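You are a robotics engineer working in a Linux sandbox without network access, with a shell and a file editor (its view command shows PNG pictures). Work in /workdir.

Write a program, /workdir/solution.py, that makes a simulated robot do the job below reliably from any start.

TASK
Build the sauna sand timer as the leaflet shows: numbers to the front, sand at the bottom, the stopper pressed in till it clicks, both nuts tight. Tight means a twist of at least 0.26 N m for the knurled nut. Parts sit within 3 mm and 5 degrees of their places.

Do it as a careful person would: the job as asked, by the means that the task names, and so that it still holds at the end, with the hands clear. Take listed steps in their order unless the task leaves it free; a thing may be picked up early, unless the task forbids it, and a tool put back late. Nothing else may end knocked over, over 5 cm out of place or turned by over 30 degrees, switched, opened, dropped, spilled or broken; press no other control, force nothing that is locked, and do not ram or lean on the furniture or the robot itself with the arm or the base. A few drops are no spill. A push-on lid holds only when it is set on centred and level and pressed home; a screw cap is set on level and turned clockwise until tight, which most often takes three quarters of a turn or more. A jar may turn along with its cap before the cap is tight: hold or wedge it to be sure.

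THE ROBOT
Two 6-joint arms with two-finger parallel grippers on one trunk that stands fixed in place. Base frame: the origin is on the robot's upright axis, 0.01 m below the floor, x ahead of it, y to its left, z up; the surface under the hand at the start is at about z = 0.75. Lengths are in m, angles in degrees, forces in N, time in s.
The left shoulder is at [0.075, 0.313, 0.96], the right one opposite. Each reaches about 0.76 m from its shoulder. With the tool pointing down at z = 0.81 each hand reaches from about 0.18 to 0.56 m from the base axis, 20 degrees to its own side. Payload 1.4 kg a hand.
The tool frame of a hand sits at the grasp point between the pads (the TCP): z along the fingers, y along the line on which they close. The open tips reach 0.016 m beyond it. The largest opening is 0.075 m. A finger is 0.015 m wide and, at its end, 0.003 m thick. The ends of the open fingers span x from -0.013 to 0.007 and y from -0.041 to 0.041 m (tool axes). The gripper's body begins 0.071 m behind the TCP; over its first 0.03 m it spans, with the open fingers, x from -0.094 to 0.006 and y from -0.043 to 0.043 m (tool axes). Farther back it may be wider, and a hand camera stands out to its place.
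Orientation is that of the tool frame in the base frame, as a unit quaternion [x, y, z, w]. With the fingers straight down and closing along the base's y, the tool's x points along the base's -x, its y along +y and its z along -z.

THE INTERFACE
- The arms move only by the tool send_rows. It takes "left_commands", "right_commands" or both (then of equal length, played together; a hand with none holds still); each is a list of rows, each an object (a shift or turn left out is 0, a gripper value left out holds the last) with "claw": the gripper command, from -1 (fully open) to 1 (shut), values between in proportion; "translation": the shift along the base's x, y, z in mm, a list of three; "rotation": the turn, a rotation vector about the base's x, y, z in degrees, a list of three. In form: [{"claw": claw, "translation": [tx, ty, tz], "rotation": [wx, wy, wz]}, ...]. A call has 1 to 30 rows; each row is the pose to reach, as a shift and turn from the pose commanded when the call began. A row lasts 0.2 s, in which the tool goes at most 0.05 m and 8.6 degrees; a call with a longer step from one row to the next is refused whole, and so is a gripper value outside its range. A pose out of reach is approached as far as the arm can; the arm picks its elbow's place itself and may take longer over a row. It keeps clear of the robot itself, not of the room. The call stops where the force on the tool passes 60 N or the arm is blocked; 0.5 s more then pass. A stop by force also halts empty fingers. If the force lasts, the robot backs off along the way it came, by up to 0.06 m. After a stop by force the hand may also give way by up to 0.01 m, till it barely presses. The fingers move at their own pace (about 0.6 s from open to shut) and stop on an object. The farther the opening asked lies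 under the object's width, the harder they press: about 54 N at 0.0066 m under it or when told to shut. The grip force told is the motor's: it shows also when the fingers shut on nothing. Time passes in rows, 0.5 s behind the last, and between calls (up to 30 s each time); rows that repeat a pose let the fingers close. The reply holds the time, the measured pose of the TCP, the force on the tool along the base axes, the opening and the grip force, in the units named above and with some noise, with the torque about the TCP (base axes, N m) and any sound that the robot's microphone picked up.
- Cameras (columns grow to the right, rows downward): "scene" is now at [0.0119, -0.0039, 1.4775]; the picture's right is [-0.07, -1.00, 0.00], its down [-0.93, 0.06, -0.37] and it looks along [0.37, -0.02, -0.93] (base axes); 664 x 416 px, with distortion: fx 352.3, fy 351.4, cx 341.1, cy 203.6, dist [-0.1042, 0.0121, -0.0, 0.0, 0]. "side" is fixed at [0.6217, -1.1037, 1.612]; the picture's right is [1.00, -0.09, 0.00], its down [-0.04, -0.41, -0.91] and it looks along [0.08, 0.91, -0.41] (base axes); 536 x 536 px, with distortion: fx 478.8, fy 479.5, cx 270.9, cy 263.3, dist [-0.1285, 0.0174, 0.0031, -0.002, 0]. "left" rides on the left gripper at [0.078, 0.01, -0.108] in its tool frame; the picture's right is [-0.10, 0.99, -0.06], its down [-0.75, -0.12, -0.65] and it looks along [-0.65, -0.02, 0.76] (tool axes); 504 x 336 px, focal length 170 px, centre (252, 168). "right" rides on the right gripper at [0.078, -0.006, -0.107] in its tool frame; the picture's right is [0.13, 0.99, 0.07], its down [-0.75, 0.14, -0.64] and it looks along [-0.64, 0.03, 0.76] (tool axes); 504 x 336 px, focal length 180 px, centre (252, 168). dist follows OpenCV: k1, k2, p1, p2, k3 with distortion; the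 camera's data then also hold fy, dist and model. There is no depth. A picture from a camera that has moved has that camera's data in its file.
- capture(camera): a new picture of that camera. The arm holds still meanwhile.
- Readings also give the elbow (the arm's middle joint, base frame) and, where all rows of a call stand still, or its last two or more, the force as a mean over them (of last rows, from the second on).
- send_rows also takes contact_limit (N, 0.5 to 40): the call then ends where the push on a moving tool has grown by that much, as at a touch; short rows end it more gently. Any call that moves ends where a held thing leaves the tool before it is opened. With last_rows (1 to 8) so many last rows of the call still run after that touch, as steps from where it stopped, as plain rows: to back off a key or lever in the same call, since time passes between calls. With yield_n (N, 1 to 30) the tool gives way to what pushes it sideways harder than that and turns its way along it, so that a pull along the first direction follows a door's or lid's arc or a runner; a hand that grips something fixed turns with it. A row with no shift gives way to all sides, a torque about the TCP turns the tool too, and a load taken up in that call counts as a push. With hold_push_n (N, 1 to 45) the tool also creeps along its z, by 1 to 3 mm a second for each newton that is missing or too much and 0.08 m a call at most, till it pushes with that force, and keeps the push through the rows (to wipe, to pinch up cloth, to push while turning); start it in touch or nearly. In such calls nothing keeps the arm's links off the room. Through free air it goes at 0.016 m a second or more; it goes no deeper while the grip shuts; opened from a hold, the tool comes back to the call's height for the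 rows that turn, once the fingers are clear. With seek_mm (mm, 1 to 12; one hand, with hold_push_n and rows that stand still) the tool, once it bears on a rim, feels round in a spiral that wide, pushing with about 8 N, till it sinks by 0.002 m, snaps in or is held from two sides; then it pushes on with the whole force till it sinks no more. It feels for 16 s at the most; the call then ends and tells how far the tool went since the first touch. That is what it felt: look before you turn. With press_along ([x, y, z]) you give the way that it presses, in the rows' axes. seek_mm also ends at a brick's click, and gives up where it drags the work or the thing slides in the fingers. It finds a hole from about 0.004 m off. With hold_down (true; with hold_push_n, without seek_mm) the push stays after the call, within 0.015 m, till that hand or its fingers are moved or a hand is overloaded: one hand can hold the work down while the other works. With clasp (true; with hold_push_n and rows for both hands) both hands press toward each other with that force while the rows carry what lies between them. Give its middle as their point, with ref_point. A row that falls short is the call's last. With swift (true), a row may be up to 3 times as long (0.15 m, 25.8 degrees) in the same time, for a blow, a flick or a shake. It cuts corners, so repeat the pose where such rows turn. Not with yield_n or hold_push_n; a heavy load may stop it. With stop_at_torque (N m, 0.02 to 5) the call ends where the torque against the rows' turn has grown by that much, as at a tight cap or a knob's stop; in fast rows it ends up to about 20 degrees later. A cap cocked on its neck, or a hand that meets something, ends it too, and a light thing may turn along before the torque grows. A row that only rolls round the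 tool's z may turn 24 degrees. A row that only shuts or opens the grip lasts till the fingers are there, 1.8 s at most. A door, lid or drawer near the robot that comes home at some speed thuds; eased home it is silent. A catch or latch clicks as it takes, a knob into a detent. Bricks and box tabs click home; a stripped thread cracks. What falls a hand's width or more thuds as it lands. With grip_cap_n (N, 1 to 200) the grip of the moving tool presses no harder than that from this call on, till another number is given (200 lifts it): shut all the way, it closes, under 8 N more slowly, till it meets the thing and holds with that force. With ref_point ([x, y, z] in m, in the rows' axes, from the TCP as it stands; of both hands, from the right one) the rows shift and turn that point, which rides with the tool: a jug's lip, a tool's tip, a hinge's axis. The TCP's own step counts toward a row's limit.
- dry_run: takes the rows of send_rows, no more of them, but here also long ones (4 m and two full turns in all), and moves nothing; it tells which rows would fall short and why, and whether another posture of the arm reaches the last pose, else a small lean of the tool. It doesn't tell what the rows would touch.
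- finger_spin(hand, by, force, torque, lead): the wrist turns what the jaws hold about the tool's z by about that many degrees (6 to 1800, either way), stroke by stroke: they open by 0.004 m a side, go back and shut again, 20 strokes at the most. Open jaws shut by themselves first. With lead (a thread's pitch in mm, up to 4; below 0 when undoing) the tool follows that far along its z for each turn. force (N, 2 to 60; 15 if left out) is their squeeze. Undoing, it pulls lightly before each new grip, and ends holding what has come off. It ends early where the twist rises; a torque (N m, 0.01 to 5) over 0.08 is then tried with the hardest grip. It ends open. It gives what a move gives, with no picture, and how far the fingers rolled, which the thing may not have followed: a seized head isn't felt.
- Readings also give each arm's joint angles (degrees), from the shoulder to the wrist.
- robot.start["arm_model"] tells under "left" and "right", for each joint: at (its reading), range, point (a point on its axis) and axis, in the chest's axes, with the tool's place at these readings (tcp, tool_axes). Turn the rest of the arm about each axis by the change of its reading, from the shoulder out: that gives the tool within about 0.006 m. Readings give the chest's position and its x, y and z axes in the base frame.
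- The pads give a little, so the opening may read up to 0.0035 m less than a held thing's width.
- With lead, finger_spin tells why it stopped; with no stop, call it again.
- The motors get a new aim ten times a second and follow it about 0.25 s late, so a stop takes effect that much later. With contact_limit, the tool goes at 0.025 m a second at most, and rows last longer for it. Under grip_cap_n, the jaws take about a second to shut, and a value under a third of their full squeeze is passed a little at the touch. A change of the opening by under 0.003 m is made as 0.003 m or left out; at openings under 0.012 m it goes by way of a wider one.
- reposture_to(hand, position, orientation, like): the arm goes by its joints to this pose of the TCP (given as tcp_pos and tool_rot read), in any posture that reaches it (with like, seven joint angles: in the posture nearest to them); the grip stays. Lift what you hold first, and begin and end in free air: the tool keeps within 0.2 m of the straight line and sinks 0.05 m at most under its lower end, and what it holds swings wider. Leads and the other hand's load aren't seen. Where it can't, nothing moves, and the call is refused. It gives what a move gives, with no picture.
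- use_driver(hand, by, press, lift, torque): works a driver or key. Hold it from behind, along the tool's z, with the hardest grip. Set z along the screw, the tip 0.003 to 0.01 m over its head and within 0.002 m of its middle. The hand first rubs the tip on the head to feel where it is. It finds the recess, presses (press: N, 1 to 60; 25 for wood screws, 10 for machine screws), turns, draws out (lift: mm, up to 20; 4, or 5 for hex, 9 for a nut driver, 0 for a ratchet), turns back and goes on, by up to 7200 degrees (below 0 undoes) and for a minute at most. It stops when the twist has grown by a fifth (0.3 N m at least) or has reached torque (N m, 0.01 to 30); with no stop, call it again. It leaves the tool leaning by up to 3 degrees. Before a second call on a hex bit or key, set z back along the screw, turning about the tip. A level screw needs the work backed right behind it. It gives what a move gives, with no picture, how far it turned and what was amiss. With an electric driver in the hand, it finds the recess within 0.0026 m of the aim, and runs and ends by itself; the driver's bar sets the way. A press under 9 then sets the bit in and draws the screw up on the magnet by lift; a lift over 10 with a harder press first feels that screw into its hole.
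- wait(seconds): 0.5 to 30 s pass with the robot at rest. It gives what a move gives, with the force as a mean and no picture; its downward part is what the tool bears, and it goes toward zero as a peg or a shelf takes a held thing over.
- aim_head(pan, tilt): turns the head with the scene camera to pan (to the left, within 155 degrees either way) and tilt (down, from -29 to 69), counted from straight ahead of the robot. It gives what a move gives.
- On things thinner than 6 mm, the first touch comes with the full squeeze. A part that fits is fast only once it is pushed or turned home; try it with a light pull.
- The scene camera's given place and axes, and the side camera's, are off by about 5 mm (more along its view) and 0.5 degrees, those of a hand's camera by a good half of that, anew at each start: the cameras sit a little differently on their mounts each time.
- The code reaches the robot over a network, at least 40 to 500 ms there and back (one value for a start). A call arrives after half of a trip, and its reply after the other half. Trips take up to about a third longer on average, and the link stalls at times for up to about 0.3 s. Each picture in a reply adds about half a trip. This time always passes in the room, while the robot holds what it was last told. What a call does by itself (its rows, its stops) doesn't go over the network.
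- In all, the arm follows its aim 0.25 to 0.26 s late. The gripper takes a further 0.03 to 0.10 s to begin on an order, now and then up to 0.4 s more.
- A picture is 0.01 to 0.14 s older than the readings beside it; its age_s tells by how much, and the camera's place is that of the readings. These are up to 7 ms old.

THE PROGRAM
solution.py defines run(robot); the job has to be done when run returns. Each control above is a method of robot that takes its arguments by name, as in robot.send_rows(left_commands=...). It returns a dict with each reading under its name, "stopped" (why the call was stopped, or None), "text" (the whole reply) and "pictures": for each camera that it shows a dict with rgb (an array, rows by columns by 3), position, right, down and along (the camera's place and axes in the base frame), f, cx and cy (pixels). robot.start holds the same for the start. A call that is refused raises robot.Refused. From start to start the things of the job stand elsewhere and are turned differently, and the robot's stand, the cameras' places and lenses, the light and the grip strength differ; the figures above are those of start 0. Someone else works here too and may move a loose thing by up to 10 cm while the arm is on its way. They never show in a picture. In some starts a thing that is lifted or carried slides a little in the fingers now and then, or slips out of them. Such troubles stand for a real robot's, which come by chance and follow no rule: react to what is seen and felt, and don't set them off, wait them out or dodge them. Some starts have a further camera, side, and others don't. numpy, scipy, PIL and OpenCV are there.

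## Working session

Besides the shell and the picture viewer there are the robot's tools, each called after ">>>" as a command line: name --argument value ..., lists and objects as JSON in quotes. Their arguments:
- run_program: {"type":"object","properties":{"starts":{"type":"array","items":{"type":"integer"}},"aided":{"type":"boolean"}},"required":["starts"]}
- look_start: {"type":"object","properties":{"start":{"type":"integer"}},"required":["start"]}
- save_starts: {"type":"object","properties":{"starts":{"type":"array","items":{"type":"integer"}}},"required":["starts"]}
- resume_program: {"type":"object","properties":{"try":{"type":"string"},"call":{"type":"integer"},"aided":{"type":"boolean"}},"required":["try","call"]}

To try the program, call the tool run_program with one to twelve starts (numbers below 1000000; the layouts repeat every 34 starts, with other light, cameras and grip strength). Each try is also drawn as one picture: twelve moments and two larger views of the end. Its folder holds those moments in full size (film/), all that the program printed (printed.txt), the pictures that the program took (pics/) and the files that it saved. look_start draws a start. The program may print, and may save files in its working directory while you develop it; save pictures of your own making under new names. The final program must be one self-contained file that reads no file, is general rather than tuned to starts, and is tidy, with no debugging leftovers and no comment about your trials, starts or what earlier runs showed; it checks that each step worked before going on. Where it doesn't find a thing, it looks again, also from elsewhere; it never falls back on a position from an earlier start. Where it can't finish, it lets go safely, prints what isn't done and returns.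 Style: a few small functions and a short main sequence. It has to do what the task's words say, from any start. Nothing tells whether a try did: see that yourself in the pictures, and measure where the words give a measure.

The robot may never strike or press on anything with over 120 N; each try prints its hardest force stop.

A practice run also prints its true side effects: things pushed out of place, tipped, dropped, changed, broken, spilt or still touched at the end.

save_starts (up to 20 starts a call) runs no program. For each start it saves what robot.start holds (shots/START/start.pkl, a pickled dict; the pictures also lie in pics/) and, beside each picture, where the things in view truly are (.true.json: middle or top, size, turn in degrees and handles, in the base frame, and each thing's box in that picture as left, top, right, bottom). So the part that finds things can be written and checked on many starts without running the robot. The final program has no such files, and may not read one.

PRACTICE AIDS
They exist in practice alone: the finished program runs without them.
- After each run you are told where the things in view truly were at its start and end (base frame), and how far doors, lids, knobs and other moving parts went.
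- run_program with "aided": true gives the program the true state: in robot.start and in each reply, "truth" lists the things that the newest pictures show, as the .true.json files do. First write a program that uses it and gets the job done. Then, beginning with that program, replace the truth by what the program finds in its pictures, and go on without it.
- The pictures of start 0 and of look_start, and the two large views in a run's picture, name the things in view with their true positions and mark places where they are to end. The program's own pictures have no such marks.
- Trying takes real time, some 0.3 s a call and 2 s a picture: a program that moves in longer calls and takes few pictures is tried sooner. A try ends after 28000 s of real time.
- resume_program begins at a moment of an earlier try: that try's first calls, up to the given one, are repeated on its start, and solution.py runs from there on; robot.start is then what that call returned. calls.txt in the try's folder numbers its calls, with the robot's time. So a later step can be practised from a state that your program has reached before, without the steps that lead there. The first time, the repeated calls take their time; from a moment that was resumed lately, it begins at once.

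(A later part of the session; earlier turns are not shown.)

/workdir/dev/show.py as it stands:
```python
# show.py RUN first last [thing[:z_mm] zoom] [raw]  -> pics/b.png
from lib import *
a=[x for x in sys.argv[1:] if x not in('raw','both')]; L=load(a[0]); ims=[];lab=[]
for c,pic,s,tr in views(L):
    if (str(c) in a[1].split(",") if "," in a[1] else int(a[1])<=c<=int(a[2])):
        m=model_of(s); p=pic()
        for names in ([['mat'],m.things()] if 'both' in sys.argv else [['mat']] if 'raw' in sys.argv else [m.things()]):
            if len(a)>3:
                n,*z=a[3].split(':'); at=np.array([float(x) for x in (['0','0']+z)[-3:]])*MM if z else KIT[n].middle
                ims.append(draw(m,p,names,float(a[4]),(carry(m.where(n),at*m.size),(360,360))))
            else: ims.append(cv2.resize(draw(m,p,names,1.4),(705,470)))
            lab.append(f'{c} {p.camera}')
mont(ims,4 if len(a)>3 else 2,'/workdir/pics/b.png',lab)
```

>>> run_program --starts '[212,228,229,230,235,238,239,240,241,242,243,244]' --aided true

```text
start 212: the program ran to its end; ended at 1505 s after 698 calls; force stops 0; side effects: none; picture: runs/067_start212/film.png
truly, at the start (base frame, m): minute scale middle [0.53, 0.314, 0.809], turned 88.0 degrees; sand glass middle [0.526, 0.209, 0.814], turned -85.0 degrees; spindle middle [0.371, 0.3, 0.805], turned 34.0 degrees; spindle middle [0.401, 0.192, 0.805], turned -75.0 degrees; timer crossbar middle [0.506, -0.207, 0.771], turned 107.0 degrees; timer washer middle [0.428, -0.199, 0.767], turned 97.0 degrees; timer washer middle [0.427, -0.266, 0.767], turned 113.0 degrees; rubber stopper middle [0.406, -0.086, 0.768], turned -97.0 degrees; knurled nut middle [0.367, -0.179, 0.765], turned 13.0 degrees; knurled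 nut middle [0.327, -0.246, 0.765], turned -67.0 degrees; sand timer kit board middle [0.435, 0.03, 0.765], turned -92.0 degrees; timer base middle [0.466, 0.029, 0.827], turned -92.0 degrees
truly, at the end (base frame, m): minute scale middle [0.486, 0.029, 0.815], turned -92.0 degrees; sand glass middle [0.463, 0.029, 0.82], turned -84.0 degrees; spindle middle [0.466, 0.083, 0.824], turned -1.0 degrees; spindle middle [0.461, -0.023, 0.824], turned -109.0 degrees; timer crossbar middle [0.464, 0.03, 0.878], turned -93.0 degrees; timer washer middle [0.462, -0.024, 0.887], turned 111.0 degrees; timer washer middle [0.466, 0.083, 0.887], turned 141.0 degrees; rubber stopper middle [0.464, 0.03, 0.888], turned -95.0 degrees; knurled nut middle [0.462, -0.024, 0.898], turned 139.0 degrees; knurled nut middle [0.466, 0.083, 0.898], turned 100.0 degrees
The sand timer is built.

start 228: the program ran to its end; ended at 1715 s after 742 calls; force stops 0; side effects: none; picture: runs/067_start228/film.png
truly, at the start (base frame, m): minute scale middle [0.519, 0.315, 0.799], turned 90.0 degrees; sand glass middle [0.518, 0.207, 0.804], turned -24.0 degrees; spindle middle [0.389, 0.277, 0.794], turned -160.0 degrees; spindle middle [0.36, 0.218, 0.794], turned -31.0 degrees; timer crossbar middle [0.528, -0.238, 0.758], turned 35.0 degrees; timer washer middle [0.432, -0.217, 0.755], turned 100.0 degrees; timer washer middle [0.434, -0.286, 0.755], turned -96.0 degrees; rubber stopper middle [0.372, -0.134, 0.756], turned -164.0 degrees; knurled nut middle [0.348, -0.203, 0.753], turned 97.0 degrees; knurled nut middle [0.357, -0.262, 0.753], turned -97.0 degrees; timer base middle [0.463, 0.02, 0.817], turned -90.0 degrees; sand timer kit board middle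 [0.431, 0.019, 0.753], turned -90.0 degrees
truly, at the end (base frame, m): minute scale middle [0.483, 0.02, 0.805], turned -90.0 degrees; sand glass middle [0.461, 0.021, 0.809], turned -39.0 degrees; spindle middle [0.461, 0.075, 0.813], turned 179.0 degrees; spindle middle [0.461, -0.035, 0.813], turned -58.0 degrees; timer crossbar middle [0.461, 0.02, 0.869], turned 90.0 degrees; timer washer middle [0.461, -0.035, 0.879], turned 125.0 degrees; timer washer middle [0.461, 0.075, 0.879], turned -51.0 degrees; rubber stopper middle [0.461, 0.02, 0.88], turned -151.0 degrees; knurled nut middle [0.46, 0.075, 0.89], turned -73.0 degrees; knurled nut middle [0.46, -0.035, 0.89], turned 80.0 degrees
The sand timer is built.

start 229: the program ran to its end; ended at 1896 s after 919 calls; force stops 0; side effects: none; picture: runs/067_start229/film.png
truly, at the start (base frame, m): minute scale middle [0.654, 0.288, 0.8], turned 78.0 degrees; sand glass middle [0.632, 0.186, 0.805], turned -83.0 degrees; spindle middle [0.544, 0.294, 0.795], turned 100.0 degrees; spindle middle [0.483, 0.207, 0.795], turned -164.0 degrees; timer crossbar middle [0.542, -0.19, 0.763], turned 110.0 degrees; timer washer middle [0.464, -0.192, 0.758], turned -68.0 degrees; timer washer middle [0.451, -0.256, 0.758], turned -101.0 degrees; rubber stopper middle [0.447, -0.081, 0.759], turned -90.0 degrees; knurled nut middle [0.397, -0.152, 0.757], turned -147.0 degrees; knurled nut middle [0.381, -0.27, 0.757], turned -138.0 degrees
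truly, at the end (base frame, m): minute scale middle [0.561, 0.019, 0.806], turned -103.0 degrees; sand glass middle [0.54, 0.023, 0.81], turned -96.0 degrees; spindle middle [0.551, 0.074, 0.814], turned 81.0 degrees; spindle middle [0.528, -0.029, 0.814], turned 164.0 degrees; timer crossbar middle [0.54, 0.023, 0.868], turned 77.0 degrees; timer washer middle [0.551, 0.074, 0.876], turned -76.0 degrees; rubber stopper middle [0.54, 0.023, 0.878], turned -77.0 degrees; knurled nut middle [0.528, -0.029, 0.887], turned 161.0 degrees; knurled nut middle [0.551, 0.074, 0.887], turned -161.0 degrees
The sand timer is built.

start 230: the program ran to its end; ended at 1455 s after 698 calls; force stops 0; side effects: none; picture: runs/067_start230/film.png
truly, at the start (base frame, m): minute scale middle [0.508, 0.339, 0.8], turned 90.0 degrees; sand glass middle [0.509, 0.237, 0.805], turned -90.0 degrees; spindle middle [0.381, 0.311, 0.795], turned 44.0 degrees; spindle middle [0.363, 0.227, 0.795], turned 43.0 degrees; timer crossbar middle [0.533, -0.174, 0.763], turned -109.0 degrees; timer washer middle [0.431, -0.164, 0.758], turned -105.0 degrees; timer washer middle [0.432, -0.229, 0.758], turned -104.0 degrees; rubber stopper middle [0.368, -0.111, 0.759], turned 149.0 degrees; knurled nut middle [0.354, -0.16, 0.757], turned 168.0 degrees; knurled nut middle [0.37, -0.23, 0.757], turned 158.0 degrees; timer base middle [0.458, 0.059, 0.817], turned -89.0 degrees; sand timer kit board middle [0.428, 0.059, 0.757], turned -89.0 degrees; timer leaflet middle [0.736, 0.117, 0.87], turned -91.0 degrees
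truly, at the end (base frame, m): minute scale middle [0.476, 0.06, 0.805], turned -90.0 degrees; sand glass middle [0.456, 0.06, 0.81], turned -78.0 degrees; spindle middle [0.455, 0.112, 0.814], turned 14.0 degrees; spindle middle [0.456, 0.007, 0.814], turned 26.0 degrees; timer crossbar middle [0.456, 0.06, 0.867], turned -90.0 degrees; timer washer middle [0.455, 0.008, 0.875], turned -97.0 degrees; timer washer middle [0.455, 0.112, 0.875], turned -75.0 degrees; rubber stopper middle [0.456, 0.06, 0.877], turned 167.0 degrees; knurled nut middle [0.456, 0.008, 0.886], turned 79.0 degrees; knurled nut middle [0.455, 0.112, 0.886], turned 98.0 degrees
The sand timer is built.

start 235: the program ran to its end; ended at 2058 s after 1072 calls; force stops 0; side effects: none; picture: runs/067_start235/film.png
truly, at the start (base frame, m): minute scale middle [0.616, 0.158, 0.793], turned 89.0 degrees; sand glass middle [0.618, 0.058, 0.8], turned 24.0 degrees; spindle middle [0.494, 0.166, 0.79], turned 32.0 degrees; spindle middle [0.492, 0.097, 0.79], turned -31.0 degrees; timer crossbar middle [0.536, -0.348, 0.757], turned -154.0 degrees; timer washer middle [0.461, -0.331, 0.752], turned 69.0 degrees; timer washer middle [0.448, -0.397, 0.752], turned -97.0 degrees; rubber stopper middle [0.448, -0.258, 0.753], turned -84.0 degrees; knurled nut middle [0.382, -0.336, 0.751], turned 43.0 degrees; knurled nut middle [0.363, -0.39, 0.751], turned 98.0 degrees
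truly, at the end (base frame, m): minute scale middle [0.552, -0.116, 0.801], turned -101.0 degrees; sand glass middle [0.53, -0.112, 0.805], turned 14.0 degrees; spindle middle [0.541, -0.06, 0.809], turned 29.0 degrees; spindle middle [0.522, -0.165, 0.809], turned -45.0 degrees; timer crossbar middle [0.532, -0.112, 0.864], turned -101.0 degrees; timer washer middle [0.521, -0.164, 0.872], turned 103.0 degrees; timer washer middle [0.541, -0.06, 0.872], turned -69.0 degrees; rubber stopper middle [0.532, -0.112, 0.874], turned -72.0 degrees; knurled nut middle [0.541, -0.06, 0.883], turned 136.0 degrees; knurled nut middle [0.521, -0.165, 0.883], turned -159.0 degrees
Scale: the scale can't be seen in its slot.
Scale: the scale can't be seen in its slot.
The sand timer is built.

start 238: the program ran to its end; ended at 1709 s after 838 calls; force stops 0; side effects: none; picture: runs/067_start238/film.png
truly, at the start (base frame, m): minute scale middle [0.516, 0.4, 0.817], turned 96.0 degrees; sand glass middle [0.527, 0.29, 0.822], turned -26.0 degrees; spindle middle [0.371, 0.391, 0.812], turned -75.0 degrees; spindle middle [0.39, 0.297, 0.812], turned -106.0 degrees; timer crossbar middle [0.554, -0.121, 0.777], turned -58.0 degrees; timer washer middle [0.48, -0.145, 0.772], turned -99.0 degrees; timer washer middle [0.488, -0.215, 0.772], turned 70.0 degrees; rubber stopper middle [0.446, -0.071, 0.773], turned -52.0 degrees; knurled nut middle [0.393, -0.165, 0.771], turned 88.0 degrees; knurled nut middle [0.426, -0.201, 0.771], turned -58.0 degrees
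truly, at the end (base frame, m): minute scale middle [0.506, 0.097, 0.823], turned -85.0 degrees; sand glass middle [0.487, 0.095, 0.828], turned -24.0 degrees; spindle middle [0.482, 0.151, 0.832], turned -119.0 degrees; spindle middle [0.492, 0.039, 0.832], turned -140.0 degrees; timer crossbar middle [0.487, 0.096, 0.888], turned -85.0 degrees; timer washer middle [0.492, 0.04, 0.897], turned -101.0 degrees; timer washer middle [0.482, 0.151, 0.897], turned 113.0 degrees; rubber stopper middle [0.487, 0.096, 0.899], turned -36.0 degrees; knurled nut middle [0.492, 0.04, 0.909], turned 25.0 degrees; knurled nut middle [0.481, 0.151, 0.909], turned -77.0 degrees
The sand timer is built.

start 239: the program ran to its end; ended at 2042 s after 915 calls; force stops 0; side effects: none; picture: runs/067_start239/film.png
truly, at the start (base frame, m): minute scale middle [0.584, 0.251, 0.796], turned 95.0 degrees; sand glass middle [0.593, 0.144, 0.801], turned -163.0 degrees; spindle middle [0.456, 0.214, 0.791], turned 103.0 degrees; spindle middle [0.471, 0.124, 0.791], turned -25.0 degrees; timer crossbar middle [0.635, -0.281, 0.757], turned -85.0 degrees; timer washer middle [0.542, -0.286, 0.752], turned -71.0 degrees; timer washer middle [0.548, -0.353, 0.752], turned 90.0 degrees; rubber stopper middle [0.485, -0.227, 0.753], turned -138.0 degrees; knurled nut middle [0.458, -0.275, 0.751], turned 154.0 degrees; knurled nut middle [0.459, -0.386, 0.751], turned 35.0 degrees; sand timer kit board middle [0.521, -0.05, 0.751], turned -85.0 degrees; timer base middle [0.553, -0.047, 0.814], turned -85.0 degrees
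truly, at the end (base frame, m): minute scale middle [0.573, -0.046, 0.802], turned -85.0 degrees; sand glass middle [0.55, -0.047, 0.807], turned 163.0 degrees; spindle middle [0.547, 0.008, 0.811], turned 96.0 degrees; spindle middle [0.555, -0.102, 0.811], turned -58.0 degrees; timer crossbar middle [0.551, -0.047, 0.867], turned -86.0 degrees; timer washer middle [0.555, -0.102, 0.876], turned -58.0 degrees; timer washer middle [0.547, 0.008, 0.876], turned 127.0 degrees; rubber stopper middle [0.551, -0.047, 0.877], turned -121.0 degrees; knurled nut middle [0.555, -0.102, 0.887], turned -103.0 degrees; knurled nut middle [0.546, 0.008, 0.887], turned 157.0 degrees
The sand timer is built.

start 240: the program ran to its end; ended at 1851 s after 822 calls; force stops 0; side effects: none; picture: runs/067_start240/film.png
truly, at the start (base frame, m): minute scale middle [0.422, 0.519, 0.803], turned -79.0 degrees; spindle middle [0.296, 0.501, 0.8], turned 12.0 degrees; spindle middle [0.345, 0.381, 0.8], turned 168.0 degrees; timer crossbar middle [0.528, -0.027, 0.766], turned -86.0 degrees; timer washer middle [0.455, -0.017, 0.761], turned 104.0 degrees; timer washer middle [0.465, -0.085, 0.761], turned 102.0 degrees; rubber stopper middle [0.387, 0.086, 0.763], turned 26.0 degrees; knurled nut middle [0.345, -0.029, 0.76], turned 109.0 degrees; knurled nut middle [0.364, -0.093, 0.76], turned -21.0 degrees; sand timer kit board middle [0.412, 0.213, 0.76], turned -80.0 degrees; timer base middle [0.443, 0.219, 0.823], turned -80.0 degrees
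truly, at the end (base frame, m): minute scale middle [0.463, 0.222, 0.811], turned -80.0 degrees; sand glass middle [0.44, 0.218, 0.816], turned -33.0 degrees; spindle middle [0.431, 0.272, 0.82], turned -38.0 degrees; spindle middle [0.45, 0.165, 0.82], turned 123.0 degrees; timer crossbar middle [0.44, 0.219, 0.875], turned -81.0 degrees; timer washer middle [0.449, 0.165, 0.884], turned 103.0 degrees; timer washer middle [0.431, 0.272, 0.884], turned 117.0 degrees; rubber stopper middle [0.44, 0.219, 0.886], turned 11.0 degrees; knurled nut middle [0.45, 0.165, 0.895], turned -10.0 degrees; knurled nut middle [0.431, 0.272, 0.895], turned -116.0 degrees; timer base middle [0.443, 0.219, 0.823], turned -80.0 degrees; sand timer kit board middle [0.412, 0.213, 0.76], turned -80.0 degrees
Scale: the scale jams.
Scale: the scale jams.
The sand timer is built.

start 241: the program ran to its end; ended at 1168 s after 475 calls; force stops 0; side effects: none; picture: runs/067_start241/film.png
truly, at the start (base frame, m): minute scale middle [0.596, 0.372, 0.811], turned 86.0 degrees; sand glass middle [0.591, 0.27, 0.815], turned 57.0 degrees; spindle middle [0.476, 0.381, 0.806], turned 88.0 degrees; spindle middle [0.443, 0.274, 0.806], turned 76.0 degrees; timer crossbar middle [0.566, -0.107, 0.774], turned -57.0 degrees; timer washer middle [0.483, -0.122, 0.769], turned 92.0 degrees; timer washer middle [0.479, -0.189, 0.769], turned 62.0 degrees; rubber stopper middle [0.456, -0.002, 0.77], turned -92.0 degrees; knurled nut middle [0.414, -0.134, 0.768], turned -28.0 degrees; knurled nut middle [0.397, -0.17, 0.768], turned 163.0 degrees
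truly, at the end (base frame, m): minute scale middle [0.545, 0.096, 0.816], turned -94.0 degrees; sand glass middle [0.524, 0.097, 0.821], turned 55.0 degrees; spindle middle [0.508, 0.489, 0.758], turned 126.0 degrees; spindle middle [0.521, 0.045, 0.825], turned 32.0 degrees; timer crossbar middle [0.566, -0.107, 0.774], turned -57.0 degrees; timer washer middle [0.483, -0.122, 0.769], turned 92.0 degrees; timer washer middle [0.479, -0.189, 0.769], turned 62.0 degrees; rubber stopper middle [0.456, -0.002, 0.77], turned -92.0 degrees; knurled nut middle [0.414, -0.134, 0.768], turned -28.0 degrees; knurled nut middle [0.397, -0.17, 0.768], turned 163.0 degrees
Spindle 2: stopped in row 6 (left hand): the held thing left the tool; the commanded pose is now the measured one.
Spindle 2: the spindle 2 is no longer there.
Spindle 2: no hand can take the spindle 2 to its place.
Spindle 2: no hand can take the spindle 2 to its place.
Spindle 2: no hand can take the spindle 2 to its place.
Spindle 2: no hand can take the spindle 2 to its place.
Spindle 2: no hand can take the spindle 2 to its place.
Spindle 2: no hand can take the spindle 2 to its place.
Stopped: too much went wrong with the spindle 2. Not done: spindle 2, crossbar, stopper, washer 1, washer 2, nut 1, nut 2, scale

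start 242: the program ran to its end; ended at 2204 s after 944 calls; force stops 0; side effects: none; picture: runs/067_start242/film.png
truly, at the start (base frame, m): minute scale middle [0.555, 0.31, 0.801], turned 97.0 degrees; sand glass middle [0.585, 0.211, 0.807], turned 78.0 degrees; spindle middle [0.442, 0.277, 0.798], turned 61.0 degrees; spindle middle [0.459, 0.183, 0.798], turned -165.0 degrees; timer crossbar middle [0.6, -0.211, 0.766], turned 93.0 degrees; timer washer middle [0.531, -0.192, 0.761], turned 123.0 degrees; timer washer middle [0.536, -0.256, 0.761], turned 94.0 degrees; rubber stopper middle [0.496, -0.068, 0.763], turned -61.0 degrees; knurled nut middle [0.465, -0.183, 0.76], turned -34.0 degrees; knurled nut middle [0.49, -0.271, 0.76], turned 74.0 degrees
truly, at the end (base frame, m): minute scale middle [0.564, 0.034, 0.808], turned -86.0 degrees; sand glass middle [0.542, 0.032, 0.813], turned 85.0 degrees; spindle middle [0.539, 0.084, 0.817], turned 39.0 degrees; spindle middle [0.546, -0.02, 0.817], turned -177.0 degrees; timer crossbar middle [0.543, 0.033, 0.869], turned 93.0 degrees; timer washer middle [0.546, -0.019, 0.878], turned 150.0 degrees; timer washer middle [0.539, 0.084, 0.878], turned 88.0 degrees; rubber stopper middle [0.543, 0.033, 0.879], turned -49.0 degrees; knurled nut middle [0.539, 0.084, 0.888], turned 86.0 degrees; knurled nut middle [0.546, -0.019, 0.888], turned 144.0 degrees
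Washer 2: the washer 2 is no longer there.
Washer 2: the washer 2 is no longer there.
Washer 2: the washer 2 is no longer there.
Washer 2: the washer 2 is no longer there.
The sand timer is built.

start 243: the program ran to its end; ended at 1929 s after 874 calls; force stops 0; side effects: none; picture: runs/067_start243/film.png
truly, at the start (base frame, m): minute scale middle [0.58, 0.311, 0.815], turned 92.0 degrees; sand glass middle [0.583, 0.205, 0.82], turned -49.0 degrees; spindle middle [0.444, 0.297, 0.81], turned -104.0 degrees; spindle middle [0.462, 0.174, 0.81], turned -155.0 degrees; timer crossbar middle [0.607, -0.2, 0.775], turned 145.0 degrees; timer washer middle [0.51, -0.216, 0.772], turned 82.0 degrees; timer washer middle [0.512, -0.284, 0.772], turned -80.0 degrees; rubber stopper middle [0.461, -0.068, 0.773], turned -64.0 degrees; knurled nut middle [0.457, -0.214, 0.77], turned 128.0 degrees; knurled nut middle [0.46, -0.279, 0.77], turned 32.0 degrees
truly, at the end (base frame, m): minute scale middle [0.554, 0.019, 0.821], turned -89.0 degrees; sand glass middle [0.532, 0.019, 0.826], turned -37.0 degrees; spindle middle [0.531, 0.073, 0.829], turned -137.0 degrees; spindle middle [0.533, -0.035, 0.829], turned -169.0 degrees; timer crossbar middle [0.532, 0.019, 0.885], turned -89.0 degrees; timer washer middle [0.532, -0.036, 0.894], turned 106.0 degrees; timer washer middle [0.53, 0.073, 0.894], turned -58.0 degrees; rubber stopper middle [0.532, 0.019, 0.895], turned -63.0 degrees; knurled nut middle [0.53, 0.073, 0.905], turned -178.0 degrees; knurled nut middle [0.533, -0.036, 0.905], turned 91.0 degrees
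The sand timer is built.

start 244: the program ran to its end; ended at 2134 s after 1065 calls; force stops 0; side effects: none; picture: runs/067_start244/film.png
truly, at the start (base frame, m): minute scale middle [0.544, 0.273, 0.807], turned 99.0 degrees; sand glass middle [0.584, 0.154, 0.814], turned 118.0 degrees; spindle middle [0.452, 0.232, 0.804], turned 66.0 degrees; spindle middle [0.479, 0.116, 0.804], turned 63.0 degrees; timer crossbar middle [0.645, -0.241, 0.772], turned 116.0 degrees; timer washer middle [0.572, -0.254, 0.767], turned 90.0 degrees; timer washer middle [0.584, -0.32, 0.767], turned 94.0 degrees; rubber stopper middle [0.513, -0.213, 0.768], turned -174.0 degrees; knurled nut middle [0.505, -0.261, 0.766], turned -86.0 degrees; knurled nut middle [0.523, -0.312, 0.766], turned -79.0 degrees
truly, at the end (base frame, m): minute scale middle [0.582, -0.026, 0.814], turned -80.0 degrees; sand glass middle [0.561, -0.03, 0.819], turned 104.0 degrees; spindle middle [0.553, 0.021, 0.823], turned 47.0 degrees; spindle middle [0.57, -0.082, 0.823], turned 64.0 degrees; timer crossbar middle [0.562, -0.03, 0.876], turned 100.0 degrees; timer washer middle [0.57, -0.081, 0.884], turned 69.0 degrees; timer washer middle [0.552, 0.021, 0.884], turned 130.0 degrees; rubber stopper middle [0.562, -0.03, 0.886], turned -145.0 degrees; knurled nut middle [0.552, 0.022, 0.895], turned 119.0 degrees; knurled nut middle [0.57, -0.081, 0.895], turned 132.0 degrees
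Scale: the scale doesn't go in.
The sand timer is built.
```

```bash
cd /workdir/dev; cp -r ../src ../src_067; grep -n -B28 -A14 "left the tool" ../runs/067_start241/log.txt | cut -c1-190 | head -70; cat tr.py
```

```text
277-[284]    lower (0.1 0.2 111.1) 8.7 (0.8 -0.1 1.4)
278-[285]    lower (0.3 -0.4 101.8) 8.3 (0.1 -0.2 1.8)
279-[286]    lower (0.5 -0.2 75.3) 8.64 (0.1 0.0 0.7)
280-[287]    lower (-0.3 0.0 47.8) 8.13 (-0.2 0.7 0.5)
281-[288]    lower (0.5 -0.5 20.3) 7.72 (0.0 0.0 0.4)
282-[289]    lower (0.1 -0.4 0.1) 7.83 (0.0 0.4 0.7)
283-[294] > confirm spindle 1
284-[294] sight spindle 1 0.66 0.67 76.74 76.73
285-[294] < confirm spindle 1 True
286-[294] placed True (56.5 -2.9 20.0) (-0.0 -0.0) base (0.1 30.6 -0.0)
287-[294] > mount spindle 2 10.9 min
288-[299] > take spindle 2
289-[299] grip spindle 2 left 0.99 0.99 19.38 50.0
290-[302] > confirm spindle 2
291-[302] sight spindle 2 0.65 0.65 38.79 38.39
292-[302] < confirm spindle 2 True
293-[303]    settle (-1.1 0.4 -1.5) 0.0 0.3 (-0.0 -0.1 -0.0 -0.1 -0.2 0.2)
294-[305] > confirm spindle 2
295-[305] sight spindle 2 0.63 0.65 36.82 38.02
296-[305] < confirm spindle 2 True
297-[306]    settle (-0.5 -0.3 -0.3) 0.0 0.8 (0.0 -0.1 -0.2 -0.0 -0.1 0.1)
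298-[307] width 19.38 18.6 21.8
299-[308] lifted (-1.6 -0.4 38.0) (-0.1 0.4 -0.0) (0.4 -0.5 -0.4)
300-[310] held (0.9 -0.8 0.5) (0.3 0.4 -0.3) at (-226.6 -65.7 19.8)
301-[310] sight spindle 2 0.48 0.51 30.08 30.86
302-[310] sight spindle 2 0.48 0.49 30.08 29.54
303-[310] spin 1.0
304-[310] > insert spindle 2
305:[311] TEXT ['stopped in row 6 (left hand): the held thing left the tool; the commanded pose is now the measured one']
306:[311] ! insert spindle 2 stopped in row 6 (left hand): the held thing left the tool; the commanded pose is now the measured one
307:[311] ! mount spindle 2 stopped in row 6 (left hand): the held thing left the tool; the commanded pose is now the measured one
308-[311] > back_off
309-[312] > mount spindle 2 11.5 min
310-[315] > search_for spindle 2
311-[325] > locate spindle 2
312-[325]   trial spindle 2 0.06 0.39 (0.2 0.3) False (-294.3 88.6 10.5) (-1.0 0.0 0.0)
313-[325]   trial spindle 2 0.06 0.36 (0.3 0.3) False (-259.5 88.5 10.5) (1.0 0.0 -0.0)
314-[325]   trial spindle 2 0.06 0.36 (0.2 0.3) False (-266.8 88.6 10.5) (-1.0 0.0 -0.0)
315-[325]   trial spindle 2 0.06 0.38 (0.3 0.3) False (-261.5 72.9 10.5) (1.0 0.0 -0.0)
316-[325]   trial spindle 2 0.06 0.36 (0.3 0.3) True (-198.8 -152.2 10.4) (-1.0 -0.0 -0.0)
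317-[325]   trial spindle 2 0.06 0.28 (0.3 0.2) True (-378.2 -13.8 10.5) (-0.6 0.8 0.0)
318-[325]   trial spindle 2 0 0.41 (0.2 0.3) False (-294.5 87.1 11.4) (-1.0 -0.1 0.1)
319-[325]   trial spindle 2 0 0.35 (0.2 0.3) False (-256.4 95.9 2.7) (1.0 0.2 -0.2)
320-[325]   trial spindle 2 0 0.35 (0.2 0.3) False (-266.1 91.4 7.5) (-1.0 0.0 -0.0)
321-[325]   trial spindle 2 0 0.42 (0.2 0.3) True (-265.7 63.8 21.3) (0.9 -0.2 0.3)
# tr.py RUN first last thing hand
from lib import *
r,a,b,n,h=sys.argv[1:6]
for e in load(r):
    if e[0]=='call' and int(a)<=e[1]<=int(b):
        t=[x for x in e[4].get('truth') or [] if n in x['name']]
        if e[2]=='capture': print(e[1],e[3]['camera'],*[(x['centre'],x['yaw'],x['tilt'],x['foot_top_z']) for x in t])
        elif h!='-': print(e[1],e[2],*[e[4][h+k] for k in ('_gripper_width','_ft_force','_tcp_pos')])
```

```bash
cd /workdir; cat src/55_find.py; cat src/70_survey.py
```

```text
# ---------------------------------------------------------------- finding things in pictures

# Red over green, blue over green and brightness, as logarithms and against the mat: mean and spread.
COLOURS = {
    "scale": ((0.28, -0.3, 0.1), (0.16, 0.33, 0.6)),
    "glass": ((0.62, -0.3, -0.2), (0.18, 0.3, 0.5)),
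    "spindle": ((0.35, -0.5, 0.1), (0.12, 0.3, 0.5)),
    "crossbar": ((0.45, -0.27, -0.3), (0.15, 0.2, 0.5)),
    "stopper": ((0.13, 0.02, -0.95), (0.1, 0.12, 0.45)),
    "washer": ((0.11, 0.0, 0.5), (0.07, 0.1, 0.45)),
    "nut": ((0.3, -0.85, 0.0), (0.12, 0.3, 0.5)),
}
# How well the outline of a part matches at the least where it really is.
CLEAR = {"scale": 0.4, "glass": 0.22, "spindle": 0.4, "crossbar": 0.45, "stopper": 0.5, "washer": 0.45,
         "nut": 0.45, "base": 0.45}


def kind(name):
    return name.split()[0]


def grid(half_x, half_y, step):
    x, y = (np.arange(-(half // step), half // step + 1) * step for half in (half_x, half_y))
    return np.stack(np.meshgrid(x, y, [0.0]), -1).reshape(-1, 3)


def shown(model, picture, name, points):
    """The pixels of those points, given in a thing's frame, that the picture shows."""
    camera, points = model.camera_frame(picture)[0], carry(model.where(name), points)
    seen = carry(inverse(camera), points)
    uv = picture.project(seen)
    return uv[picture.shows(uv) & (seen[:, 2] > 0) & ~model.hidden(camera[:3, 3], points)]


def edge_lengths(model, pictures, name):
    """How much of a thing's outline the pictures bear out, and how much of it should show."""
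    found = expected = 0
    for o in model.outlines(pictures, [name]):
        shares = 1 / np.exp(-0.5 * ((o.uv[:, None] - o.uv) ** 2).sum(2) / 1.5 ** 2).sum(1)
        found, expected = found + shares @ o.picture.match(o.uv, o.normals), expected + shares.sum()
    return found, expected


def sighting(model, pictures, name):
    """How well a thing's edges show where it is thought to be; NaN if it is out of sight."""
    found, expected = edge_lengths(model, pictures, name)
    return found / expected if expected > 4 else np.nan


def is_seen(model, pictures, name):
    return sighting(model, pictures, name) > CLEAR[kind(name)]


def is_gone(model, pictures, name):
    return sighting(model, pictures, name) < min(0.6 * CLEAR[kind(name)], 0.24)


def find_mat(model, picture):
    """A camera's first fit, which may start far off: by the mat's colour, then by its edges."""
    rough, step = model.copy(), 0
    for blurs in ((14, 8, 4, 2), (6, 4, 2, 1.5), (4, 3, 2, 1.5)):
        step = step + rough.search([picture], ["mat"], Picture.mat_edge, blurs)
        rough.shift(model.values, step)
        rough.spread = rough.spread / 5
    names = [name for name in KIT if name in model.values]
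    model.fit([picture], names, step=step + rough.search([picture], names))


def fitted(model, picture, names):
    """A copy of the model fitted to those things that are still there, and how well the board and base then show."""
    step, rough, trial = model.search([picture], names), model.copy(), model.copy()
    rough.shift(model.values, step)
    there = [o.name for o in rough.outlines([picture], names) if picture.match(o.uv, o.normals, 1.0).mean() > 0.15]
    if there:
        trial.fit([picture], there, step=step)
    found, expected = np.sum([edge_lengths(trial, [picture], name) for name in ("board", "base")], 0)
    return (found + 30) / (expected + 40), trial


def align(model, picture, unsure=()):
    """Fits the model to all that the picture shows. If that goes badly, the hand may have strayed unusually far."""
    names = [name for name in KIT if name in model.values and name not in unsure]
    names += [name for name, (hand, _) in FINGERS.items() if hand == picture.camera]
    trials, loose = [fitted(model, picture, names)], model.copy()
    while picture.camera in HANDS and len(trials) < 3 and trials[-1][0] < 0.6:
        loose.loosen(picture.camera + " stray", 3 * len(trials) * STRAY)
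        loose.loosen(picture.camera + " play", JOINT_PLAY)
        score, trial = fitted(loose, picture, names)
        trials.append((score - 0.06, trial))
        say('STRAYED', trials[0][0], score, trial.values[picture.camera + " stray"] / MM)
    model.adopt(max(trials, key=score_of)[1])
    mat = shown(model, picture, "board", grid(0.32, 0.135, 0.015))
    if len(mat) > 50:
        model.mat_tint[picture.camera] = np.median(sample(picture.tint, mat), 0)


def refit(model, pictures, name, doubts):
    """A copy of the model with a thing that may have shifted by so much fitted anew."""
    trial = model.copy()
    trial.unsettle(name, doubts)
    trial.fit(pictures, [name], step=trial.search(pictures, [name]))
    return trial


def likeness(model, picture, name, level):
    """Per pixel, from 0 to 1, how like the part's colour it is, where nothing else above a level accounts for that."""
    mean, spread = np.array(COLOURS[kind(name)], np.float32)
    like = np.exp(-0.5 * (((picture.tint - model.mat_tint[picture.camera] - mean) / spread) ** 2).sum(2))
    unexplained, board = np.ones_like(like), inverse(model.camera_frame(picture)[0]) @ model.where("board")
    for other in set(KIT) & set(model.values) - {name, "board"}:
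        T = model.where(other, "board")
        for corners in (carry(T, corners * model.size) for corners, _ in KIT[other].solids):
            seen = carry(board, corners)
            if seen[:, 2].min() > 0.03 and corners[:, 2].max() > level + 2 * MM:
                cv2.fillConvexPoly(unexplained, cv2.convexHull(picture.project(seen).round().astype(np.int32)), 0.3)
    return like * unexplained


def resting_doubt(name):
    """How far a part that rests on the board may be from a first guess."""
    ups_and_tilts = {"scale": (1, 2), "glass": (1, 0.5), "crossbar": (2, 3), "washer": (0.5, 0.5)}
    return doubt(3, *ups_and_tilts.get(kind(name), (0.1, 0.1)), 5)


def on_its_side(name):
    return pose((0, -KIT[name].middle[2], KIT[name].points[:, 1].max())) @ turn(0, -np.pi / 2)


def resting_poses(name):
    """The ways in which a part can rest on the mat: upright, and lying."""
    yaws = [turn(2, yaw * DEG) for yaw in range(-88, 272, 8)]
    count = {"washer": 0, "crossbar": 0, "spindle": 23, "scale": 23}.get(kind(name))
    return yaws[:23] if name in ("scale", "crossbar") else [np.eye(4)], [T @ on_its_side(name) for T in yaws[:count]]


def suitability(model, picture, like, name, T, shifts=np.zeros((1, 3)), blur=0.7):
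    """How well a part's colour, and its outline, suit the picture at a pose on the board with each of these shifts."""
    board = inverse(model.camera_frame(picture)[0]) @ model.where("board")
    T, moves, filling = board @ T, (shifts @ board[:3, :3].T)[:, None], KIT[name].filling
    filling = filling[np.random.default_rng(0).permutation(len(filling))[:20]]
    uv = picture.project(carry(T, filling * model.size) + moves)
    colours, edges = (sample(like, uv) * picture.shows(uv)).mean(1), np.zeros(len(shifts))
    kept = np.flatnonzero(colours > 0.2)
    outline = model.outline(picture, name, T, most=60) if len(kept) else None
    if outline and len(outline.uv) > 8:
        uv = picture.project(carry(T, outline.points * model.size) + moves[kept])
        edges[kept] = (picture.match(uv, outline.normals, blur) * picture.shows(uv)).mean(1)
    return colours / 2, edges


def candidates(model, picture, like, name, rests, near, within):
    """The poses on the board near a point that suit the part's colour and outline, the best first."""
    board = inverse(model.camera_frame(picture)[0]) @ model.where("board")
    tiles, shifts, found = grid(within + 0.016, within + 0.016, 0.032), grid(0.0165, 0.0165, 0.002), []
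    for tile in tiles[np.linalg.norm(tiles, axis=1) < within + 0.022] + near:
        for rest in rests:
            uv = picture.project(carry(board, tile + shifts[::3] + carry(rest, KIT[name].filling.mean(0))))
            if (sample(like, uv) * picture.shows(uv) > 0.3).sum() > 3:
                scores = sum(suitability(model, picture, like, name, pose(tile) @ rest, shifts))
                found.append((scores.max(), pose(tile + shifts[scores.argmax()]) @ rest))
    return [T for _, T in sorted(found, key=score_of, reverse=True)]


def is_free(model, name):
    """Whether the part stands clear of all the other things."""
    points = carry(model.where(name), KIT[name].cloud * model.size)
    return all(np.mean(KIT[other].gaps(carry(inverse(model.where(other)), points) / model.size) < 0) < 0.25
               for other in set(KIT) & set(model.values) - {name})


def locate(model, pictures, name, near, within):
    """Looks for a part within some distance of a point of the board, and says if it was found.

    Several views can also tell that it has fallen over, or that something props it up.
    """
    views, anyhow = [(picture, likeness(model, picture, name, near[2])) for picture in pictures], len(pictures) > 1
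    resting, propped, trials = [], [], []

    def suits(T):
        return np.mean([suitability(model, *view, name, T, blur=1.5) for view in views], (0, 2))

    def best_of(poses, count):
        return sorted(poses, key=lambda T: -suits(T).sum())[:count]

    for (picture, like), rests in itertools.product(views, resting_poses(name)[:1 + anyhow]):
        eye = (inverse(model.where("board")) @ model.camera_frame(picture)[0])[:3, 3]
        for T in candidates(model, picture, like, name, rests, near, within)[:6]:
            ray = eye - carry(T, KIT[name].middle)
            resting.append(T)
            propped += best_of([pose(ray / ray[2] * height * MM) @ T for height in range(0, 21 * anyhow, 4)], 1)
    propped = best_of(propped, 6) + [model.values[name]] if anyhow else []
    for poses, doubts, liking in ((best_of(resting, 6), resting_doubt(name), 0.06), (propped, doubt(3, 3, 6, 6), 0)):
        for T in poses:
            trial = model.copy()
            trial.put(name, T, np.zeros(6), "board")
            trial.unsettle(name, doubts)
            trial.fit(pictures, [name], (1.4, 1.0, 0.7), trial.search(pictures, [name]) if anyhow else None)
            say('  trial' if anyhow else None, name, liking, sighting(trial, pictures, name), suits(trial.values[name]), is_free(trial, name), carry(trial.values[name], KIT[name].middle) / MM, trial.values[name][:3, 2])
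            if is_seen(trial, pictures, name) and is_free(trial, name):
                off_mat = beyond(KIT["board"].bounds, carry(trial.values[name], KIT[name].cloud) * (1, 1, 0)) > 0
                match = sighting(trial, pictures, name) + suits(trial.values[name])[0]
                trials.append((match + liking - 0.3 * off_mat.mean(), trial))
    if trials:
        model.adopt(max(trials, key=score_of)[1])
    return bool(trials)


# ---------------------------------------------------------------- the first look round

# Where on the board the kit keeps each part (mm), and how far from there to look first.
HOMES = {
    "glass": ((*GLASS_HOLDER, 2), 10), "scale": ((*SCALE_HOLDER, 1), 45), "crossbar": ((245, 97, 8), 45),
    "washer 1": ((*WASHER_PEGS[0], 8), 10), "washer 2": ((*WASHER_PEGS[1], 8), 10),
    "spindle 1": ((*SPINDLE_PEGS[1], 0), 45), "spindle 2": ((*SPINDLE_PEGS[0], 0), 45),
    "stopper": ((140, -40, 0), 80), "nut 1": ((260, -85, 0), 110), "nut 2": ((260, -85, 0), 110),
}


def find_board(rig):
    """Finds the board and the base with the head camera, and leaves the head turned to them."""
    for pan, tilt in ((5, 55), (25, 50), (-20, 50), (5, 40)):
        rig.take_in(rig.robot.aim_head(pan=pan, tilt=tilt))
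        model, picture = rig.model.copy(), rig.picture("scene")
        ahead = turn(2, pan * DEG) @ pose((0.47, 0, 0.752)) @ turn(2, -np.pi / 2)
        model.put("board", ahead, doubt(80, 8, 0, 10))
        model.put("base", pose(np.array((*JIG, 0)) * MM * model.size), doubt(1.5, 0, 0, 0.5), "board")
        find_mat(model, picture)
        if is_seen(model, [picture], "base"):
            align(model, picture)
            rig.model.adopt(model)
            return picture
    raise Trouble("the kit is nowhere to be seen")


def calibrate(rig, hand):
    """Learns how a hand and its camera really sit, from a few views of the board."""
    model = rig.model
    for index, (x, y, z, yaw, pitch) in enumerate(((200, -60, 230, 25, 70), (130, -30, 190, 55, 50),
                                                   (240, 0, 180, -5, 60))):
        view = tool_pose(np.array((-x * SIDE[hand], y, z)) * MM, (90 - yaw * SIDE[hand]) * DEG, pitch * DEG)
        rig.travel(hand, model.where("board") @ view)
        picture = rig.picture(hand)
        if index == 0:
            fingers = [name for name in FINGERS if name.startswith(hand)]
            model.fit([picture], fingers, step=model.search([picture], fingers))
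            find_mat(model, picture)
        align(model, picture)


def survey(rig):
    """Finds the kit, and learns the arms' errors. A part that doesn't show yet is looked for again in its turn."""
    for hand in HANDS:
        rig.drive(hand, route(rig.model, hand, PARKED[hand], PARKED[hand][2, 3]))
        rig.parked.add(hand)
    picture = find_board(rig)
    for name, (home, within) in HOMES.items():
        near = np.array(home) * MM * rig.model.size
        if not locate(rig.model, [picture], name, near, within * MM):
            rig.model.put(name, pose(near), doubt(2, 0.5, 0.5, 2), "board")
    for hand in ("right", "left"):
        calibrate(rig, hand)
```

```bash
cd /workdir/dev; export OMP_NUM_THREADS=1 OPENBLAS_NUM_THREADS=1; python tr.py 067_start241 300 475 spindle - | cut -c1-200 | awk 'NR<14 || NR%8==0'; grep -n "locate\|search_for\|^\[[0-9]*\] !" ../runs/067_start241/log.txt | sed -n '/search_for/,$p' | cut -c1-150 | head -40; python show.py 067_start241 "315,318,322," 0 both 2>&1 | tail -3
```

```text
302 left ([0.476, 0.381, 0.806], 88.0, 0, [0.76, 0.852]) ([0.521, 0.045, 0.825], 32.0, 0, [0.778, 0.871])
305 left ([0.476, 0.381, 0.806], 88.0, 0, [0.76, 0.852]) ([0.521, 0.045, 0.825], 32.0, 0, [0.778, 0.871])
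310 left ([0.475, 0.381, 0.845], 88.0, 0, [0.798, 0.891]) ([0.521, 0.045, 0.825], 32.0, 0, [0.778, 0.871])
315 scene ([0.508, 0.489, 0.758], 126.0, 90, [0.745, 0.77]) ([0.521, 0.045, 0.825], 32.0, 0, [0.778, 0.871])
318 left ([0.508, 0.489, 0.758], 126.0, 90, [0.745, 0.77]) ([0.521, 0.045, 0.825], 32.0, 0, [0.778, 0.871])
323 left ([0.508, 0.489, 0.758], 126.0, 90, [0.745, 0.77]) ([0.521, 0.045, 0.825], 32.0, 0, [0.778, 0.871])
330 left ([0.508, 0.489, 0.758], 126.0, 90, [0.745, 0.77]) ([0.521, 0.045, 0.825], 32.0, 0, [0.778, 0.871])
333 left ([0.508, 0.489, 0.758], 126.0, 90, [0.745, 0.77]) ([0.521, 0.045, 0.825], 32.0, 0, [0.778, 0.871])
339 scene ([0.508, 0.489, 0.758], 126.0, 90, [0.745, 0.77]) ([0.521, 0.045, 0.825], 32.0, 0, [0.778, 0.871])
342 left ([0.508, 0.489, 0.758], 126.0, 90, [0.745, 0.77]) ([0.521, 0.045, 0.825], 32.0, 0, [0.778, 0.871])
346 left ([0.508, 0.489, 0.758], 126.0, 90, [0.745, 0.77]) ([0.521, 0.045, 0.825], 32.0, 0, [0.778, 0.871])
350 left ([0.508, 0.489, 0.758], 126.0, 90, [0.745, 0.77]) ([0.521, 0.045, 0.825], 32.0, 0, [0.778, 0.871])
354 left ([0.508, 0.489, 0.758], 126.0, 90, [0.745, 0.77]) ([0.521, 0.045, 0.825], 32.0, 0, [0.778, 0.871])
364 left ([0.508, 0.489, 0.758], 126.0, 90, [0.745, 0.77]) ([0.521, 0.045, 0.825], 32.0, 0, [0.778, 0.871])
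395 right ([0.508, 0.489, 0.758], 126.0, 90, [0.745, 0.77]) ([0.521, 0.045, 0.825], 32.0, 0, [0.778, 0.871])
433 left ([0.508, 0.489, 0.758], 126.0, 90, [0.745, 0.77]) ([0.521, 0.045, 0.825], 32.0, 0, [0.778, 0.871])
473 left ([0.508, 0.489, 0.758], 126.0, 90, [0.745, 0.77]) ([0.521, 0.045, 0.825], 32.0, 0, [0.778, 0.871])
310:[315] > search_for spindle 2
311:[325] > locate spindle 2
325:[325] < locate spindle 2 True
336:[333] ! take spindle 2 the spindle 2 is no longer there
337:[333] ! mount spindle 2 the spindle 2 is no longer there
340:[339] > search_for spindle 2
341:[347] > locate spindle 2
355:[347] < locate spindle 2 False
356:[355] > locate spindle 2
370:[355] < locate spindle 2 True
372:[355] ! take spindle 2 no hand can take the spindle 2 to its place
373:[355] ! mount spindle 2 no hand can take the spindle 2 to its place
376:[357] > search_for spindle 2
377:[365] > locate spindle 2
391:[365] < locate spindle 2 False
392:[373] > locate spindle 2
406:[373] < locate spindle 2 True
408:[373] ! take spindle 2 no hand can take the spindle 2 to its place
409:[373] ! mount spindle 2 no hand can take the spindle 2 to its place
412:[375] > search_for spindle 2
413:[383] > locate spindle 2
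427:[383] < locate spindle 2 False
428:[391] > locate spindle 2
442:[391] < locate spindle 2 False
443:[403] > locate spindle 2
457:[403] < locate spindle 2 True
459:[403] ! take spindle 2 no hand can take the spindle 2 to its place
460:[403] ! mount spindle 2 no hand can take the spindle 2 to its place
463:[405] > search_for spindle 2
464:[415] > locate spindle 2
478:[415] < locate spindle 2 False
479:[427] > locate spindle 2
493:[427] < locate spindle 2 True
495:[427] ! take spindle 2 no hand can take the spindle 2 to its place
496:[427] ! mount spindle 2 no hand can take the spindle 2 to its place
499:[429] > search_for spindle 2
500:[439] > locate spindle 2
514:[439] < locate spindle 2 False
515:[451] > locate spindle 2
529:[451] < locate spindle 2 True
```

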